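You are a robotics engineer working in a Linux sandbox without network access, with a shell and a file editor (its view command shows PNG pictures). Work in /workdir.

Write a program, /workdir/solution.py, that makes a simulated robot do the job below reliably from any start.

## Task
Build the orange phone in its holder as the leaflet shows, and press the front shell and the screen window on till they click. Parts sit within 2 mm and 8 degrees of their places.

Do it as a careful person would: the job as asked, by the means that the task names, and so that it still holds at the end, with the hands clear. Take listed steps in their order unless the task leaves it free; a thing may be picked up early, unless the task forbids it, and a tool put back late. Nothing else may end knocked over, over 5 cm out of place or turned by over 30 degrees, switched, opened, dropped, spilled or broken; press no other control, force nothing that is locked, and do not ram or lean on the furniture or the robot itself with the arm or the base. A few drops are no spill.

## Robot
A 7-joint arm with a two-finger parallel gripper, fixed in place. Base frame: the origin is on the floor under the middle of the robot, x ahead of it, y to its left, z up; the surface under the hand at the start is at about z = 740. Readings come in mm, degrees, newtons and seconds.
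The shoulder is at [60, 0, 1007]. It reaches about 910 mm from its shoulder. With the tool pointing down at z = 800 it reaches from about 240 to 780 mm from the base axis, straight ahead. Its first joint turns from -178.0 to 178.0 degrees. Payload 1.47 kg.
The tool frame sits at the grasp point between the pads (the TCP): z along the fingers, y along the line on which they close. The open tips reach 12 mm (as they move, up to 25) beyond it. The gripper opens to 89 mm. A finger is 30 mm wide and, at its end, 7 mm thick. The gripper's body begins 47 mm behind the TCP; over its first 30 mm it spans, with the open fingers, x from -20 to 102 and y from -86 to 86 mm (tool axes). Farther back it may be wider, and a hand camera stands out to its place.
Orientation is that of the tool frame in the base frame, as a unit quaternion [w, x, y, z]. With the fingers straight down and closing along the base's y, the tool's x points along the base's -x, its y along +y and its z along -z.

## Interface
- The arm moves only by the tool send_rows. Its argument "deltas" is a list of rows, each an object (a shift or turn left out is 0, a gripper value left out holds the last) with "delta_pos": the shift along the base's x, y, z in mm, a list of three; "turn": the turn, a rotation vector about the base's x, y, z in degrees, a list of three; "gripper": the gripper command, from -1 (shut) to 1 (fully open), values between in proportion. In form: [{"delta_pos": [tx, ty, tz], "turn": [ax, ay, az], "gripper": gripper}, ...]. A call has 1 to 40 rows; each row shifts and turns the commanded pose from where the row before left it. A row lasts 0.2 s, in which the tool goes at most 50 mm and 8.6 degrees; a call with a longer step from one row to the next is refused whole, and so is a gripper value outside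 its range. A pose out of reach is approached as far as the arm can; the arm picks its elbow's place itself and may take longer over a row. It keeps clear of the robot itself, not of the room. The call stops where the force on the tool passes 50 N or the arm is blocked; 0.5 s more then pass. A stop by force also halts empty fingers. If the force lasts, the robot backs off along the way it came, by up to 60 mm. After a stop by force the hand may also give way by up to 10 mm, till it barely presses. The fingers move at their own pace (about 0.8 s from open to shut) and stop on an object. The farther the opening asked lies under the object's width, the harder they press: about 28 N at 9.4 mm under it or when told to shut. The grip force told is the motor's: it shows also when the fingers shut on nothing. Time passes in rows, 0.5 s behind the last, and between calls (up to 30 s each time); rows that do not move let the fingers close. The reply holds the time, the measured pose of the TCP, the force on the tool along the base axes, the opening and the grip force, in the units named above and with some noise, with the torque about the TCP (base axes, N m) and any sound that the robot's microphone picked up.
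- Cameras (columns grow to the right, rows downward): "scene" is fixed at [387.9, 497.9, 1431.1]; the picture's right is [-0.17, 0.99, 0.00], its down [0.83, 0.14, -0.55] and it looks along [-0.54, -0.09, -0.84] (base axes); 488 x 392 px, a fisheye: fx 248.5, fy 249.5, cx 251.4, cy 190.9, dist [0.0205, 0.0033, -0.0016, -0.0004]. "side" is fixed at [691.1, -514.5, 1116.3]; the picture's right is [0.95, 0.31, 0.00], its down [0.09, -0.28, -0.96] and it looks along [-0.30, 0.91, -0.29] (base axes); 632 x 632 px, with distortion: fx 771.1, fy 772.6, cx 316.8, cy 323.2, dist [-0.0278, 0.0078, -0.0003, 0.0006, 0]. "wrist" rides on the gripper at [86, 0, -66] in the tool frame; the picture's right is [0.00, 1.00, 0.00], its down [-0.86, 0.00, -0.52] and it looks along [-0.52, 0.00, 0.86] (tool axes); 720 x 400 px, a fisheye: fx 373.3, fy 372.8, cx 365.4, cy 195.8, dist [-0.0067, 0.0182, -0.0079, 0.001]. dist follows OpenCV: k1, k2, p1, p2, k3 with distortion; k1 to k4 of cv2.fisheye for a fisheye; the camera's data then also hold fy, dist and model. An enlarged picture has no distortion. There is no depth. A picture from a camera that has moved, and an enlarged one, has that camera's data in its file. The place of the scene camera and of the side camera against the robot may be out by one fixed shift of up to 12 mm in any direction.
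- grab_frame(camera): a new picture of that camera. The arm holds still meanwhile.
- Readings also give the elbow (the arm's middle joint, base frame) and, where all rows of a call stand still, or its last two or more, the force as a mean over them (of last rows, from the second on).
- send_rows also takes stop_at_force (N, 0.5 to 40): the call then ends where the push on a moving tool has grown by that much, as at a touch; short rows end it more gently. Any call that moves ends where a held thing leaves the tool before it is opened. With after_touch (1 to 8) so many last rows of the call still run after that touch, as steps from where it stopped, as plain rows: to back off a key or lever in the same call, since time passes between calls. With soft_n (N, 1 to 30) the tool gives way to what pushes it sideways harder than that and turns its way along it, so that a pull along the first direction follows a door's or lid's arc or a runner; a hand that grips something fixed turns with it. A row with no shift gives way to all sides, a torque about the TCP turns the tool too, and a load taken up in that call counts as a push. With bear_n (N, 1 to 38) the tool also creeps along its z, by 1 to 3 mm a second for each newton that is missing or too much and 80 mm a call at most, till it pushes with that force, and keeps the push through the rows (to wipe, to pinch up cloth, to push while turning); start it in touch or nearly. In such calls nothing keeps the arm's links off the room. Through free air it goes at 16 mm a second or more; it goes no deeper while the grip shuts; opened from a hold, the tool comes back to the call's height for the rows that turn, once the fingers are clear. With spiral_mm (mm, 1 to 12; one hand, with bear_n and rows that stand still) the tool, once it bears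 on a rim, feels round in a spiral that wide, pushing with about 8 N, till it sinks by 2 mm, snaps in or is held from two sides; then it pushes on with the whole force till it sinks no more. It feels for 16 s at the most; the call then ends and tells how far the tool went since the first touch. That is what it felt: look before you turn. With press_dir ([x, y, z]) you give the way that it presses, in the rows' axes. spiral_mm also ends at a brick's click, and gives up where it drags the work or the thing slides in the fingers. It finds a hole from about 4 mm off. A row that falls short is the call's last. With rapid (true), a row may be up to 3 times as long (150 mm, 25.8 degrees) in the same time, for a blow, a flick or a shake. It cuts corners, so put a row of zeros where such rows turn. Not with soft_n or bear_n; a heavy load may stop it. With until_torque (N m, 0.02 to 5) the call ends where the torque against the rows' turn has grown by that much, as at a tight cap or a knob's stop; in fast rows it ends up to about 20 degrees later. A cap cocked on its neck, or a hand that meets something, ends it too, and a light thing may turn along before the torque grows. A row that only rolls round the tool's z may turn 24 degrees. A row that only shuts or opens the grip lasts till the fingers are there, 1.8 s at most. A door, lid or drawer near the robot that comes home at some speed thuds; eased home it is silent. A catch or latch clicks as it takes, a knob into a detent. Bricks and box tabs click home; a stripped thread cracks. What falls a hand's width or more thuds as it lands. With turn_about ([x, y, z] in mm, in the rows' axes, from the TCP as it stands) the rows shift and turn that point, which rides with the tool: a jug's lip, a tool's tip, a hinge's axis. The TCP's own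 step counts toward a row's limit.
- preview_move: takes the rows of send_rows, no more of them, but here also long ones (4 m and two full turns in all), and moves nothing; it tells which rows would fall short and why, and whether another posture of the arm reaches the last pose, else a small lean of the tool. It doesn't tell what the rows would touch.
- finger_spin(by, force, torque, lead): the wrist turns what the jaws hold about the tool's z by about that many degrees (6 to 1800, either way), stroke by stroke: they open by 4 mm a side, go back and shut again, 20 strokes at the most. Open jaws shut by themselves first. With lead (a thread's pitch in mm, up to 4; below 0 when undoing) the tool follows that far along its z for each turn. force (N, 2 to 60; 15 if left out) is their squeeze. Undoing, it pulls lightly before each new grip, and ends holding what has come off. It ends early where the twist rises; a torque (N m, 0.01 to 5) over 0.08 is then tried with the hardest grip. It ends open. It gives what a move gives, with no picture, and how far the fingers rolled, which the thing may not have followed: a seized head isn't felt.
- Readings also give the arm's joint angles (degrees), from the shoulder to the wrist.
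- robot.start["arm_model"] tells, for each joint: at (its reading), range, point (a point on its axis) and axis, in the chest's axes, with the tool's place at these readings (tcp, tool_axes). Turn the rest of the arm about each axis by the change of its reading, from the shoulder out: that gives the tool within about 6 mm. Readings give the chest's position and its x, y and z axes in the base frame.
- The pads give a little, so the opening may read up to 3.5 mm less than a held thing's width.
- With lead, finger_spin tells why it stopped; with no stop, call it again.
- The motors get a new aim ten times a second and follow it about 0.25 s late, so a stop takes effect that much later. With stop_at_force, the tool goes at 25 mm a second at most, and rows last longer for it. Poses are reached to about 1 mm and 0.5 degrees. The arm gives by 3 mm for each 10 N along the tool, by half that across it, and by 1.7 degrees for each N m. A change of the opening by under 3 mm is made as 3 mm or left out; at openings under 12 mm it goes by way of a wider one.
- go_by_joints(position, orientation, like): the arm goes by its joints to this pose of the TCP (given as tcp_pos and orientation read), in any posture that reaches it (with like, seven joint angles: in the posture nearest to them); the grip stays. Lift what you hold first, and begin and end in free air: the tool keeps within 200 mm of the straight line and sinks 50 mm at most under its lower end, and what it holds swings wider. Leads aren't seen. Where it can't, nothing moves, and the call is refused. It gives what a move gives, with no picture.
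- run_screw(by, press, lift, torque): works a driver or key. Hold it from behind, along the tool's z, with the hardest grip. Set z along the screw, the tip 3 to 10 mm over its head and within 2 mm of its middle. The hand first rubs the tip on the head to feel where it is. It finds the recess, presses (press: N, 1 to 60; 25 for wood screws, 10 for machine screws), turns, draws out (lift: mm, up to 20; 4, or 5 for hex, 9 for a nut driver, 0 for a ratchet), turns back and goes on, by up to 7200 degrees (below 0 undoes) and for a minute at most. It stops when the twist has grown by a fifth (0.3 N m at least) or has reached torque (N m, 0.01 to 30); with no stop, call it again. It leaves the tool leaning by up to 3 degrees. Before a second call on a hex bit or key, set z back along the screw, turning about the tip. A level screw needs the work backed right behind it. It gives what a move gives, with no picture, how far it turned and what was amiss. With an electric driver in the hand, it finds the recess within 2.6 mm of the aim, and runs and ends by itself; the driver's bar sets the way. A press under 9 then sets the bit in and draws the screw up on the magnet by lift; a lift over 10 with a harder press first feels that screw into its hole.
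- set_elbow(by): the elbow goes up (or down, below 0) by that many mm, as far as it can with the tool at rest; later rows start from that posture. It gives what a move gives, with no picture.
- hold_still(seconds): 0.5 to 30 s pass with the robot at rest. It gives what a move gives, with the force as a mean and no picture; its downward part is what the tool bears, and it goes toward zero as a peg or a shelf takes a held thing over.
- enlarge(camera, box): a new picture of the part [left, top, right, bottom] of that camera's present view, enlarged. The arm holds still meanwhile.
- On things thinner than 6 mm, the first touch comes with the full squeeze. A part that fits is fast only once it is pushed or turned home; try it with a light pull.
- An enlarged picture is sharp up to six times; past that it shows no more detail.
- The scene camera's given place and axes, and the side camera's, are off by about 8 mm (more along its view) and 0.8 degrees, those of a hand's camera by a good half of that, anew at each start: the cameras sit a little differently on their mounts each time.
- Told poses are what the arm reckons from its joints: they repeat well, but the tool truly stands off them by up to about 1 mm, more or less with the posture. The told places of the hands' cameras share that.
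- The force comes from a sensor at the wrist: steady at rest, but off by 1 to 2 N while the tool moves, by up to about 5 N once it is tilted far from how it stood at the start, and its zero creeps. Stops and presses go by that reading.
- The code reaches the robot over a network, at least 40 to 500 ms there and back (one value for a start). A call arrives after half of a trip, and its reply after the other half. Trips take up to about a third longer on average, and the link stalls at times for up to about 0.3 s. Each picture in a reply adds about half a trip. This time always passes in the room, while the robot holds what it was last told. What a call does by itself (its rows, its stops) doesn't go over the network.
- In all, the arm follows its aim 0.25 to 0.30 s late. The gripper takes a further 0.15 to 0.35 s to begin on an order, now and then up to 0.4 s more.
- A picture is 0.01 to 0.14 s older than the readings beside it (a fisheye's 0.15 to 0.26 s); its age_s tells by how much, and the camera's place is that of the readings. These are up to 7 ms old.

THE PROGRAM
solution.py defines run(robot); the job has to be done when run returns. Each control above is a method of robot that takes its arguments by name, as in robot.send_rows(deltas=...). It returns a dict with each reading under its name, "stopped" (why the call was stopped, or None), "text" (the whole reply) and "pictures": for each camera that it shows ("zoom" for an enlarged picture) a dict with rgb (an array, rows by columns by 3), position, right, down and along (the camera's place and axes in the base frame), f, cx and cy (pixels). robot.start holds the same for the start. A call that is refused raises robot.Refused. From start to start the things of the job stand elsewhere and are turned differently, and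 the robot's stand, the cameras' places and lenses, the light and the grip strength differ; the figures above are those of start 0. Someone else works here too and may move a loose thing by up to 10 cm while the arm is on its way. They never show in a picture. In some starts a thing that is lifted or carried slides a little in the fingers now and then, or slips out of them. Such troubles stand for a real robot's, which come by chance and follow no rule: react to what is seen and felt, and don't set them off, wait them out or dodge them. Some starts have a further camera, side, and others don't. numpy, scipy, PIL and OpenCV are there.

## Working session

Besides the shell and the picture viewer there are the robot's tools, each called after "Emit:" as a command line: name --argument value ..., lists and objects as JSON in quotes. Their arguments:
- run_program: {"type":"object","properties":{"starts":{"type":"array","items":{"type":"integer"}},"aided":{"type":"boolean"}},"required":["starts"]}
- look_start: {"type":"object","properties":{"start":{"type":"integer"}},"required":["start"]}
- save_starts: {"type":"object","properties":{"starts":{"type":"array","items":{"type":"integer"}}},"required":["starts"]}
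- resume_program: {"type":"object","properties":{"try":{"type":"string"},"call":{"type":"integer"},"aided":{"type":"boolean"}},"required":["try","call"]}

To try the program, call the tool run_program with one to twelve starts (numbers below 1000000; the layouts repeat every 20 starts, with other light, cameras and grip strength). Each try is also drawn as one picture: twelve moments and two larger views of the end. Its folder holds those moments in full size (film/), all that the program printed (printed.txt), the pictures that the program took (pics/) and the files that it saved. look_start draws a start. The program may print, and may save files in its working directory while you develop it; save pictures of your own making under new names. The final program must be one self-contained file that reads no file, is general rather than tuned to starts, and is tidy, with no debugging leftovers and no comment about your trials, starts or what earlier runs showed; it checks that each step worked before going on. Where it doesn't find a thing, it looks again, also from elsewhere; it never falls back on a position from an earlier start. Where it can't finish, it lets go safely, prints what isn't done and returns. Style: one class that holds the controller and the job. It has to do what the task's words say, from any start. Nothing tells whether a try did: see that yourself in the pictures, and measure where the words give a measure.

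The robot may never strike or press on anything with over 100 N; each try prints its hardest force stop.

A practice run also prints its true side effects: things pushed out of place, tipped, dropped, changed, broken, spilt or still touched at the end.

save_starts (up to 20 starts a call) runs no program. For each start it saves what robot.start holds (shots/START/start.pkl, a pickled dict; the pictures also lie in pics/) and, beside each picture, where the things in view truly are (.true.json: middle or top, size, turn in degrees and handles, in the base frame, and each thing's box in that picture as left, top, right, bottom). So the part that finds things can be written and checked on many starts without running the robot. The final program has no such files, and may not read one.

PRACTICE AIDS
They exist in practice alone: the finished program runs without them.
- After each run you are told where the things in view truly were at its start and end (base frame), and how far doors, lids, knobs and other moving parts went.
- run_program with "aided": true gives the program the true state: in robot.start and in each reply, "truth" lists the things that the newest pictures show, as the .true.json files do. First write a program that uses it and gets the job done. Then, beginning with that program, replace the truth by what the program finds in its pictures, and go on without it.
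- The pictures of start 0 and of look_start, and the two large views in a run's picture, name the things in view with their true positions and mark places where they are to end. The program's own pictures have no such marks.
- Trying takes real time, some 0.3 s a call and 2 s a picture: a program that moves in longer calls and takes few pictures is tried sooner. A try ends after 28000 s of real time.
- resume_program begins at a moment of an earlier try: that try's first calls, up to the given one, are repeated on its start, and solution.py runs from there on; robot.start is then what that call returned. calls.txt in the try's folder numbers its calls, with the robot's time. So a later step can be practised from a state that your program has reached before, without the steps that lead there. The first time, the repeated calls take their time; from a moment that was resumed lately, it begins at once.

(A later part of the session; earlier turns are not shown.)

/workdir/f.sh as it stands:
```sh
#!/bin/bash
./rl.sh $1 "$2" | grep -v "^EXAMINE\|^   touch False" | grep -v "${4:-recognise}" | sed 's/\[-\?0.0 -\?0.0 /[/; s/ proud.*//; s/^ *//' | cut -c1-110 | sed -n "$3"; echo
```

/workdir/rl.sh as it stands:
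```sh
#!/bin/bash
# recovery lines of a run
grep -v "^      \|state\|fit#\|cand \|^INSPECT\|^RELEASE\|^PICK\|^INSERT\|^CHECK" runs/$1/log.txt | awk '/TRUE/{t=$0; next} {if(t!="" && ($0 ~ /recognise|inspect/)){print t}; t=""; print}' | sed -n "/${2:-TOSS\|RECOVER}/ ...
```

Emit:
run_program --starts '[1232,1233,1234,1235,1264,1268]' --aided true

```text
start 1232: the program ran to its end; ended at 601 s after 237 calls; force stops 0; side effects: none; picture: runs/040_start1232/film.png
truly, at the start (base frame, mm): rear housing middle [426.0, 519.0, 752.0], turned -46.0 degrees; phone cell middle [676.0, 304.0, 756.0], turned -47.0 degrees; ringer middle [720.0, 263.0, 756.0], turned -47.0 degrees; vibrator motor middle [583.0, 211.0, 756.0], turned -47.0 degrees; rear camera middle [624.0, 167.0, 756.0], turned -47.0 degrees; torch diode middle [547.0, 176.0, 756.0], turned -47.0 degrees; torch diode middle [588.0, 133.0, 756.0], turned -47.0 degrees; earphone connector middle [662.0, 121.0, 756.0], turned -47.0 degrees; aerial strip middle [640.0, 232.0, 756.0], turned -47.0 degrees; charging connector middle [628.0, 88.0, 756.0], turned -47.0 degrees; mouthpiece capsule middle [510.0, 142.0, 756.0], turned -47.0 degrees; main board middle [739.0, 191.0, 754.0], turned -47.0 degrees; phone screen middle [336.0, 431.0, 755.0], turned -46.0 degrees; earpiece middle [551.0, 98.0, 755.0], turned -47.0 degrees; call key strip middle [347.0, 314.0, 757.0], turned -46.0 degrees; number pad middle [281.0, 377.0, 757.0], turned -46.0 degrees
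truly, at the end (base frame, mm): rear housing middle [533.0, 336.0, 756.0], turned -45.0 degrees; phone cell middle [676.0, 304.0, 756.0], turned -47.0 degrees; ringer middle [544.0, 364.0, 755.0], turned -67.0 degrees; vibrator motor middle [583.0, 211.0, 756.0], turned -47.0 degrees; rear camera middle [624.0, 167.0, 756.0], turned -47.0 degrees; torch diode middle [547.0, 176.0, 756.0], turned -47.0 degrees; torch diode middle [588.0, 133.0, 756.0], turned -47.0 degrees; earphone connector middle [662.0, 121.0, 756.0], turned -47.0 degrees; aerial strip middle [640.0, 232.0, 756.0], turned -47.0 degrees; charging connector middle [628.0, 88.0, 756.0], turned -47.0 degrees; mouthpiece capsule middle [510.0, 142.0, 756.0], turned -47.0 degrees; main board middle [739.0, 191.0, 754.0], turned -47.0 degrees; phone screen middle [336.0, 431.0, 755.0], turned -46.0 degrees; earpiece middle [551.0, 98.0, 755.0], turned -47.0 degrees; call key strip middle [347.0, 314.0, 757.0], turned -46.0 degrees; number pad middle [281.0, 377.0, 757.0], turned -46.0 degrees
toss toss toss ringer:4/7R3 | fitted 2

start 1233: the program ran to its end; ended at 1237 s after 433 calls; force stops 0; side effects: none; picture: runs/040_start1233/film.png
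truly, at the start (base frame, mm): rear housing middle [444.0, 416.0, 752.0], turned -43.0 degrees; phone cell middle [700.0, 212.0, 756.0], turned -45.0 degrees; ringer middle [745.0, 172.0, 756.0], turned -45.0 degrees; vibrator motor middle [609.0, 116.0, 756.0], turned -45.0 degrees; rear camera middle [652.0, 73.0, 756.0], turned -45.0 degrees; torch diode middle [574.0, 80.0, 756.0], turned -45.0 degrees; torch diode middle [616.0, 38.0, 756.0], turned -45.0 degrees; earphone connector middle [691.0, 28.0, 756.0], turned -45.0 degrees; aerial strip middle [666.0, 138.0, 756.0], turned -45.0 degrees; charging connector middle [657.0, -6.0, 756.0], turned -45.0 degrees; mouthpiece capsule middle [539.0, 45.0, 756.0], turned -45.0 degrees; main board middle [766.0, 100.0, 754.0], turned -45.0 degrees; phone screen middle [359.0, 324.0, 755.0], turned -43.0 degrees; earpiece middle [581.0, 3.0, 755.0], turned -45.0 degrees; call key strip middle [376.0, 207.0, 757.0], turned -43.0 degrees; number pad middle [306.0, 267.0, 757.0], turned -43.0 degrees
truly, at the end (base frame, mm): rear housing middle [568.0, 230.0, 756.0], turned -45.0 degrees; phone cell middle [697.0, 214.0, 756.0], turned -45.0 degrees; ringer middle [579.0, 258.0, 755.0], turned -138.0 degrees; vibrator motor middle [609.0, 116.0, 756.0], turned -45.0 degrees; rear camera middle [652.0, 73.0, 756.0], turned -45.0 degrees; torch diode middle [574.0, 80.0, 756.0], turned -45.0 degrees; torch diode middle [616.0, 38.0, 756.0], turned -45.0 degrees; earphone connector middle [691.0, 28.0, 756.0], turned -45.0 degrees; aerial strip middle [666.0, 138.0, 756.0], turned -45.0 degrees; charging connector middle [657.0, -6.0, 756.0], turned -45.0 degrees; mouthpiece capsule middle [539.0, 45.0, 756.0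], turned -45.0 degrees; main board middle [766.0, 100.0, 754.0], turned -45.0 degrees; phone screen middle [359.0, 324.0, 755.0], turned -43.0 degrees; earpiece middle [581.0, 3.0, 755.0], turned -45.0 degrees; call key strip middle [376.0, 207.0, 757.0], turned -43.0 degrees; number pad middle [306.0, 267.0, 757.0], turned -43.0 degrees
toss toss noswing noswing noswing noswing noswing toss ringer:4/15R8 | fitted 2

start 1234: the program ran to its end; ended at 1145 s after 404 calls; force stops 0; side effects: none; picture: runs/040_start1234/film.png
truly, at the start (base frame, mm): rear housing middle [435.0, 418.0, 752.0], turned -44.0 degrees; phone cell middle [700.0, 215.0, 756.0], turned -50.0 degrees; ringer middle [742.0, 172.0, 756.0], turned -50.0 degrees; vibrator motor middle [601.0, 128.0, 756.0], turned -50.0 degrees; rear camera middle [640.0, 82.0, 756.0], turned -50.0 degrees; torch diode middle [563.0, 96.0, 756.0], turned -50.0 degrees; torch diode middle [601.0, 50.0, 756.0], turned -50.0 degrees; earphone connector middle [675.0, 33.0, 756.0], turned -50.0 degrees; aerial strip middle [660.0, 145.0, 756.0], turned -50.0 degrees; charging connector middle [638.0, 2.0, 756.0], turned -50.0 degrees; mouthpiece capsule middle [524.0, 64.0, 756.0], turned -50.0 degrees; main board middle [756.0, 98.0, 754.0], turned -50.0 degrees; phone screen middle [347.0, 328.0, 755.0], turned -44.0 degrees; earpiece middle [563.0, 18.0, 755.0], turned -50.0 degrees; call key strip middle [362.0, 210.0, 757.0], turned -44.0 degrees; number pad middle [294.0, 272.0, 757.0], turned -44.0 degrees
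truly, at the end (base frame, mm): rear housing middle [569.0, 230.0, 756.0], turned -45.0 degrees; phone cell middle [701.0, 216.0, 756.0], turned -51.0 degrees; ringer middle [580.0, 258.0, 755.0], turned -30.0 degrees; vibrator motor middle [601.0, 128.0, 756.0], turned -50.0 degrees; rear camera middle [640.0, 82.0, 756.0], turned -50.0 degrees; torch diode middle [563.0, 96.0, 756.0], turned -50.0 degrees; torch diode middle [601.0, 50.0, 756.0], turned -50.0 degrees; earphone connector middle [675.0, 33.0, 756.0], turned -50.0 degrees; aerial strip middle [660.0, 145.0, 756.0], turned -50.0 degrees; charging connector middle [638.0, 2.0, 756.0], turned -50.0 degrees; mouthpiece capsule middle [524.0, 64.0, 756.0], turned -50.0 degrees; main board middle [756.0, 98.0, 754.0], turned -50.0 degrees; phone screen middle [347.0, 328.0, 755.0], turned -44.0 degrees; earpiece middle [563.0, 18.0, 755.0], turned -50.0 degrees; call key strip middle [362.0, 211.0, 757.0], turned -44.0 degrees; number pad middle [294.0, 272.0, 757.0], turned -44.0 degrees
toss noswing noswing noswing noswing noswing toss noswing noswing noswing noswing noswing toss ringer:4/15R7 | fitted 2

start 1235: the program ran to its end; ended at 938 s after 353 calls; force stops 0; side effects: none; picture: runs/040_start1235/film.png
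truly, at the start (base frame, mm): rear housing middle [453.0, 339.0, 752.0], turned -51.0 degrees; phone cell middle [705.0, 136.0, 756.0], turned -46.0 degrees; ringer middle [750.0, 96.0, 756.0], turned -46.0 degrees; vibrator motor middle [614.0, 41.0, 756.0], turned -46.0 degrees; rear camera middle [656.0, -2.0, 756.0], turned -46.0 degrees; torch diode middle [578.0, 6.0, 756.0], turned -46.0 degrees; torch diode middle [620.0, -37.0, 756.0], turned -46.0 degrees; earphone connector middle [695.0, -48.0, 756.0], turned -46.0 degrees; aerial strip middle [671.0, 63.0, 756.0], turned -46.0 degrees; charging connector middle [661.0, -81.0, 756.0], turned -46.0 degrees; mouthpiece capsule middle [542.0, -29.0, 756.0], turned -46.0 degrees; main board middle [771.0, 24.0, 754.0], turned -46.0 degrees; phone screen middle [355.0, 260.0, 755.0], turned -51.0 degrees; earpiece middle [584.0, -72.0, 755.0], turned -46.0 degrees; call key strip middle [355.0, 142.0, 757.0], turned -51.0 degrees; number pad middle [295.0, 212.0, 757.0], turned -51.0 degrees
truly, at the end (base frame, mm): rear housing middle [569.0, 159.0, 756.0], turned -45.0 degrees; phone cell middle [705.0, 136.0, 756.0], turned -46.0 degrees; ringer middle [580.0, 187.0, 755.0], turned 159.0 degrees; vibrator motor middle [614.0, 41.0, 756.0], turned -46.0 degrees; rear camera middle [656.0, -2.0, 756.0], turned -46.0 degrees; torch diode middle [578.0, 6.0, 756.0], turned -46.0 degrees; torch diode middle [620.0, -37.0, 756.0], turned -46.0 degrees; earphone connector middle [695.0, -48.0, 756.0], turned -46.0 degrees; aerial strip middle [671.0, 63.0, 756.0], turned -46.0 degrees; charging connector middle [661.0, -81.0, 756.0], turned -46.0 degrees; mouthpiece capsule middle [542.0, -29.0, 756.0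], turned -46.0 degrees; main board middle [771.0, 24.0, 754.0], turned -46.0 degrees; phone screen middle [355.0, 260.0, 755.0], turned -51.0 degrees; earpiece middle [584.0, -72.0, 755.0], turned -46.0 degrees; call key strip middle [355.0, 142.0, 757.0], turned -51.0 degrees; number pad middle [295.0, 212.0, 757.0], turned -51.0 degrees
toss toss toss ringer:4/14R6 | fitted 2

start 1264: the program ran to its end; ended at 767 s after 296 calls; force stops 0; side effects: none; picture: runs/040_start1264/film.png
truly, at the start (base frame, mm): rear housing middle [514.0, 128.0, 752.0], turned -92.0 degrees; phone cell middle [538.0, -200.0, 756.0], turned -85.0 degrees; ringer middle [548.0, -259.0, 756.0], turned -85.0 degrees; vibrator motor middle [407.0, -216.0, 756.0], turned -85.0 degrees; rear camera middle [413.0, -275.0, 756.0], turned -85.0 degrees; torch diode middle [357.0, -220.0, 756.0], turned -85.0 degrees; torch diode middle [363.0, -280.0, 756.0], turned -85.0 degrees; earphone connector middle [414.0, -335.0, 756.0], turned -85.0 degrees; aerial strip middle [465.0, -235.0, 756.0], turned -85.0 degrees; charging connector middle [366.0, -340.0, 756.0], turned -85.0 degrees; mouthpiece capsule middle [308.0, -224.0, 756.0], turned -85.0 degrees; main board middle [518.0, -328.0, 754.0], turned -85.0 degrees; phone screen middle [388.0, 132.0, 755.0], turned -92.0 degrees; earpiece middle [313.0, -284.0, 755.0], turned -85.0 degrees; call key strip middle [311.0, 43.0, 757.0], turned -92.0 degrees; number pad middle [311.0, 135.0, 757.0], turned -92.0 degrees
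truly, at the end (base frame, mm): rear housing middle [464.0, -89.0, 756.0], turned -90.0 degrees; phone cell middle [539.0, -200.0, 756.0], turned -85.0 degrees; ringer middle [492.0, -77.0, 755.0], turned 151.0 degrees; vibrator motor middle [407.0, -215.0, 756.0], turned -85.0 degrees; rear camera middle [413.0, -275.0, 756.0], turned -85.0 degrees; torch diode middle [358.0, -220.0, 756.0], turned -85.0 degrees; torch diode middle [363.0, -280.0, 756.0], turned -85.0 degrees; earphone connector middle [414.0, -335.0, 756.0], turned -85.0 degrees; aerial strip middle [465.0, -235.0, 756.0], turned -85.0 degrees; charging connector middle [366.0, -340.0, 756.0], turned -85.0 degrees; mouthpiece capsule middle [308.0, -224.0, 756.0], turned -85.0 degrees; main board middle [518.0, -328.0, 754.0], turned -85.0 degrees; phone screen middle [388.0, 132.0, 755.0], turned -92.0 degrees; earpiece middle [313.0, -284.0, 755.0], turned -85.0 degrees; call key strip middle [311.0, 43.0, 757.0], turned -92.0 degrees; number pad middle [311.0, 135.0, 757.0], turned -92.0 degrees
toss toss toss noswing noswing noswing noswing noswing ringer:4/9R4 | fitted 2

start 1268: the program ran to its end; ended at 1085 s after 349 calls; force stops 0; side effects: none; picture: runs/040_start1268/film.png
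truly, at the start (base frame, mm): rear housing middle [506.0, 114.0, 752.0], turned -89.0 degrees; phone cell middle [556.0, -191.0, 756.0], turned -90.0 degrees; ringer middle [560.0, -251.0, 756.0], turned -90.0 degrees; vibrator motor middle [424.0, -195.0, 756.0], turned -90.0 degrees; rear camera middle [424.0, -255.0, 756.0], turned -90.0 degrees; torch diode middle [374.0, -195.0, 756.0], turned -90.0 degrees; torch diode middle [374.0, -255.0, 756.0], turned -90.0 degrees; earphone connector middle [420.0, -315.0, 756.0], turned -90.0 degrees; aerial strip middle [480.0, -219.0, 756.0], turned -90.0 degrees; charging connector middle [372.0, -315.0, 756.0], turned -90.0 degrees; mouthpiece capsule middle [324.0, -195.0, 756.0], turned -90.0 degrees; main board middle [524.0, -317.0, 754.0], turned -90.0 degrees; phone screen middle [380.0, 112.0, 755.0], turned -89.0 degrees; earpiece middle [324.0, -255.0, 755.0], turned -90.0 degrees; call key strip middle [308.0, 19.0, 757.0], turned -89.0 degrees; number pad middle [303.0, 111.0, 757.0], turned -89.0 degrees
truly, at the end (base frame, mm): rear housing middle [464.0, -89.0, 756.0], turned -90.0 degrees; phone cell middle [556.0, -191.0, 756.0], turned -90.0 degrees; ringer middle [472.0, 115.0, 756.0], turned 150.0 degrees; vibrator motor middle [424.0, -195.0, 756.0], turned -90.0 degrees; rear camera middle [424.0, -255.0, 756.0], turned -90.0 degrees; torch diode middle [374.0, -195.0, 756.0], turned -90.0 degrees; torch diode middle [374.0, -255.0, 756.0], turned -90.0 degrees; earphone connector middle [420.0, -315.0, 756.0], turned -90.0 degrees; aerial strip middle [480.0, -219.0, 756.0], turned -90.0 degrees; charging connector middle [372.0, -315.0, 756.0], turned -90.0 degrees; mouthpiece capsule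 middle [324.0, -195.0, 756.0], turned -90.0 degrees; main board middle [524.0, -317.0, 754.0], turned -90.0 degrees; phone screen middle [380.0, 112.0, 755.0], turned -89.0 degrees; earpiece middle [324.0, -255.0, 755.0], turned -90.0 degrees; call key strip middle [308.0, 19.0, 757.0], turned -89.0 degrees; number pad middle [303.0, 111.0, 757.0], turned -89.0 degrees
toss noswing noswing noswing noswing noswing noswing noswing noswing noswing noswing noswing noswing noswing noswing noswing noswing noswing noswing noswing noswing noswing noswing noswing noswing noswing noswing noswing noswing noswing noswing noswing noswing noswing noswing noswing FAIL ringer:1/6R4 | fitted 2
```

```bash
cd /workdir; ./f.sh 040_start1268 "TOSS ringer" 1,400p "NOSWING\|arrivals" | cut -c1-100 | uniq | head -50
```

```text
TOSS ringer [36.7 53.5 0]
RECOVER ringer
TRUE [60.5 43.5 -6] yaw 122 tilt 180 [740.0, 746.0]
recognise 0.7 back [59.6 42.6 -10][0]
examine ('back', '[59.6 42.9 -9][0]')
RESCUE ('ringer', 'back') [59.6 42.9 -9][0] 0
grips [(75, 32, 0, '1.7'), (90, 32, 0, '0.5'), (-90, 32, 0, '0.5'), (90, 45, 0, '0.5'), (-105, 45, 0
touch True tip -8.1
touch True part-seat [-191.5 -21.6 -5] [0.8 0.3 -178]
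TRUE [-203.3 5.3 -0] yaw -57 tilt 180 [746.0, 752.0]
recognise 1.0 back [-204.3 4.9 -5][-178]
examine ('back', '[-204.3 4.9 -3][-178]')
RESCUE ('ringer', 'back') [-204.3 4.9 -3][-178] 0
grips [(0, 58, 88, '0.5'), (0, 20, 0, '0.5'), (15, 20, 0, '0.5'), (30, 20, 0, '0.5'), (90, 20, 0, '0
touch True tip -2.5
touch True part-seat [-191.4 -20.9 10] [-78.8 45.0 -47]
TRUE [-201.3 11.3 6] yaw 117 tilt 90 [744.0, 768.0]
recognise 0.7 side [-202.5 10.3 -3][-62]
examine ('side', '[-202.5 10.3 -3][-62]')
RESCUE ('ringer', 'side') [-202.5 10.3 -3][-62] 0
grips [(0, 20, 0, '0.5'), (-180, 20, 0, '0.5'), (0, 32, 0, '0.5'), (-180, 32, 0, '0.5'), (-180, 45, 
touch True tip -4.4
touch True part-seat [-191.2 -19.9 -4] [0.5 0.0 60]
touch True part-seat [-191.2 -19.8 -4] [0.5 0.0 60]
TRUE [-203.3 8.3 6] yaw -120 tilt 90 [744.0, 768.0]
recognise 0.3 side [-203.2 7.6 -3][60]
examine None
TRUE [-203.3 8.3 6] yaw -120 tilt 90 [744.0, 768.0]
recognise 0.3 side [-203.5 7.4 -3][60]
examine None
TRUE [-203.3 8.3 6] yaw -120 tilt 90 [744.0, 768.0]
recognise 0.3 side [-203.7 7.3 -3][60]
examine None
TRUE [-203.3 8.3 6] yaw -120 tilt 90 [744.0, 768.0]
recognise 0.1 back [-212.1 -91.2 7][-0]
examine None
TRUE [-203.3 8.3 6] yaw -120 tilt 90 [744.0, 768.0]
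recognise 0.1 side [-124.6 -58.3 3][-179]
examine None
TRUE [-203.3 8.3 6] yaw -120 tilt 90 [744.0, 768.0]
recognise 0.1 side [163.7 94.9 3][-90]
examine None
TRUE [-203.3 8.3 6] yaw -120 tilt 90 [744.0, 768.0]
recognise 0.0 back [-36.5 7.4 -0][-0]
examine None
TRUE [-203.3 8.3 6] yaw -120 tilt 90 [744.0, 768.0]
recognise 0.2 side [-118.4 -52.9 3][0]
examine None
TRUE [-203.3 8.3 6] yaw -120 tilt 90 [744.0, 768.0]
recognise 0.2 side [-217.1 -98.5 7][90]
```

```bash
cd /workdir && grep "ringer/side" runs/040_start1268/log.txt | awk '$4!="" {print $1,$3}' | sed -n 1,9p | tr '\n' ' '; for r in 040_start1233 040_start1234 040_start1235 040_start1264 031_start1094 032_start1115; do echo; echo -n "$r "; grep -B2 "recognise ... *.* side" runs/$r/log.txt | grep "ringer/side" | awk '{print $1,$3}' | tr '\n' ' '; done
```

```text
fit#74 f=0.14 fit#102 f=0.24 fit#130 f=0.60 fit#131 f=0.34 fit#158 f=0.08 fit#185 f=0.02 fit#212 f=0.09 fit#239 f=0.11 fit#266 f=0.23 
040_start1233 fit#118 f=0.21 fit#320 f=0.68 fit#348 f=0.00 fit#376 f=0.00 fit#404 f=0.07 fit#431 f=0.16 fit#459 f=0.23 fit#513 f=0.17 fit#547 f=0.21 fit#574 f=0.29 fit#601 f=0.05 fit#665 f=0.06 
040_start1234 fit#260 f=0.49 fit#288 f=0.58 fit#347 f=0.14 fit#374 f=0.04 fit#401 f=0.27 fit#513 f=0.26 
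040_start1235 fit#185 f=0.14 fit#228 f=0.05 fit#255 f=0.05 
040_start1264 
031_start1094 fit#69 f=0.61 fit#73 f=0.15 
032_start1115 fit#64 f=0.65 fit#68 f=0.16 
```

```bash
cd /workdir && python vf.py 040_start1268 130 158 185 212 040_start1233 320 348 376 040_start1234 260 288 031_start1094 69 73 032_start1115 68 -c 6 -s 320 -z 8
```

```text
(no output)
```

View /workdir/v/a.png

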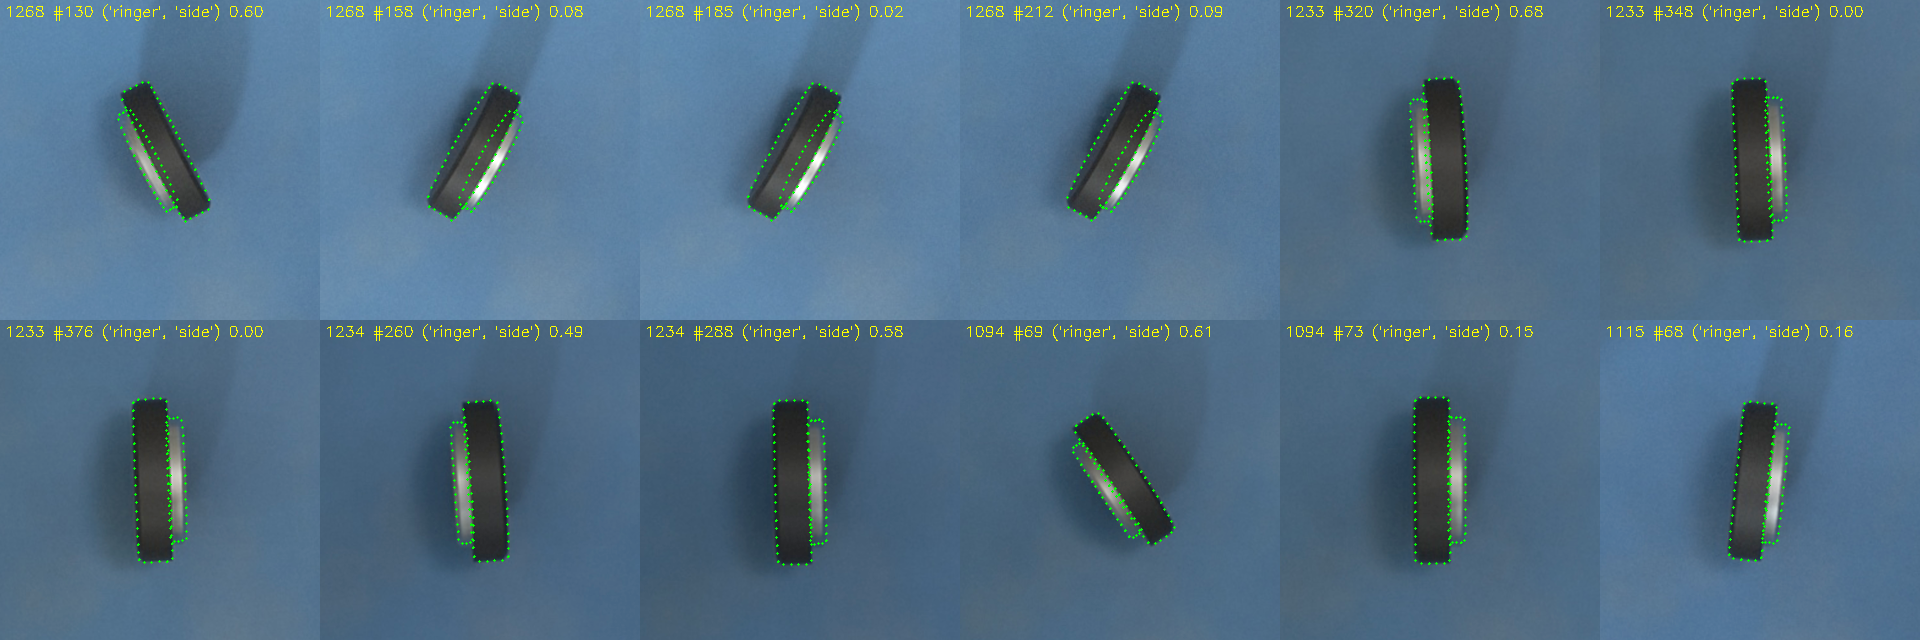

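```bash
cd /workdir; ls; cat t_ring.py; cat src/mkf.sh src/mk.sh; wc -l src/*.py
```

```text
Ms.pkl
__pycache__
cal1.py
colours.py
ev.py
f.sh
fl.py
geo.py
geo2.py
geo3.py
he17.npy
he5.npy
lg.sh
lib_explore.py
meas.py
mos.py
mos2.py
obl.py
obl2.py
pics
plan.py
rc.py
rl.sh
runs
sheet.py
shots
sm.py
sm2.py
solution.py
src
start0
t_arr.py
t_arr2.py
t_arr3.py
t_ask.py
t_board.py
t_cal.py
t_cell.py
t_diff.py
t_foot.py
t_moved.py
t_nov.py
t_rec.py
t_ring.py
t_sc.py
t_slide.py
t_slope.py
t_veil.py
t_win.py
t_win2.py
tab.py
tab2.py
v
vf.py
vis.py
vs.py
import sys,pickle,re,glob,time
exec(open('/workdir/src/a_head.py').read())
np.set_printoptions(precision=1,suppress=True)
for d in sorted(glob.glob('runs/03[0-9]_*')):
    L=open(d+'/log.txt').read().split('\n'); seen={}
    st=sorted(glob.glob(d+'/state_*.pkl'),key=lambda s:int(s.split('_')[-1][:-4]))
    if not st: continue
    H=pickle.load(open(st[-1],'rb'))['holder']
    for i,l in enumerate(L):
        if not l.startswith('EXAMINE'): continue
        j=next((j for j in range(i,len(L)) if L[j].startswith('   examine')),i)
        F=[x for x in L[i:j] if 'fit#' in x]; T=[x for x in L[i:j] if 'TRUE' in x]; S=[x for x in L[i:j] if 'recognise' in x]
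        if not F or 'ringer' not in F[0] or not T or not S: continue
        g=[np.array([float(x) for x in s.split()]) for s in re.findall(r'\[(.*?)\]',l)]; tr=np.array([float(x) for x in re.search(r'\[(.*?)\]',T[0])[1].split()])
        key=(T[0],np.linalg.norm((g[0]-tr)[:2])<10)
        if key in seen: continue
        seen[key]=1
        k=int(re.search(r'fit#(\d+)',F[0])[1]); f=pickle.load(open(d+'/fit%04d.pkl'%k,'rb'))
        if f['f']>.8: continue
        v=f['view']; im=cv2.imread(d+'/img%04d.jpg'%v['id']); v['image']=im[:,:,::-1].astype(np.float32)
        w,s=fit_askew(v,('ringer','top'),f['guess'],f['solids']); R=inverse(H)@w
        print(d[5:],k,key[1],'flat %.2f'%f['f'],S[0][13:23],'askew %.2f so %.2f'%(s,stands_out(v,('ringer','top'),w)),R[:3,3],'%.0f'%np.degrees(np.arccos(w[2,2])),re.sub(r'yaw \S+ ','',T[0][8:48]),flush=True)
#!/bin/bash
cd /workdir/src; { cat a_head.py b_core.py c_job.py; printf '\n\ndef run(robot):\n    PhoneBuilder(robot).build()\n'; } > ../solution.py; python -m py_compile ../solution.py; wc ../solution.py
#!/bin/bash
cd /workdir/src; { cat a_head.py b_core.py c_job.py z_dev.py; echo "$1"; } > ../solution.py; python -m py_compile ../solution.py
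   671 src/a_head.py
   307 src/b_core.py
   657 src/c_job.py
    85 src/e1.py
     8 src/e10.py
    29 src/e2.py
    88 src/e3.py
    21 src/e4.py
    46 src/e5.py
    57 src/e6.py
    55 src/e7.py
    38 src/e8.py
   129 src/e9.py
     3 src/ed.py
    23 src/t_all.py
     9 src/t_bench.py
    29 src/t_body.py
    13 src/t_drag.py
    12 src/t_grip.py
    10 src/t_grip2.py
    18 src/t_hand.py
    23 src/t_hand2.py
    13 src/t_holder.py
    29 src/t_ik.py
     7 src/t_kn.py
    18 src/t_lay.py
     7 src/t_lay2.py
    18 src/t_look.py
    22 src/t_near.py
    27 src/t_plan.py
    16 src/t_rel.py
    10 src/t_sing.py
    22 src/t_spot.py
     6 src/t_sv.py
    12 src/t_sw.py
    19 src/t_sweep.py
    10 src/z_collect.py
   128 src/z_dev.py
    19 src/z_near.py
    18 src/z_obl.py
    17 src/z_touch.py
  2749 total
```

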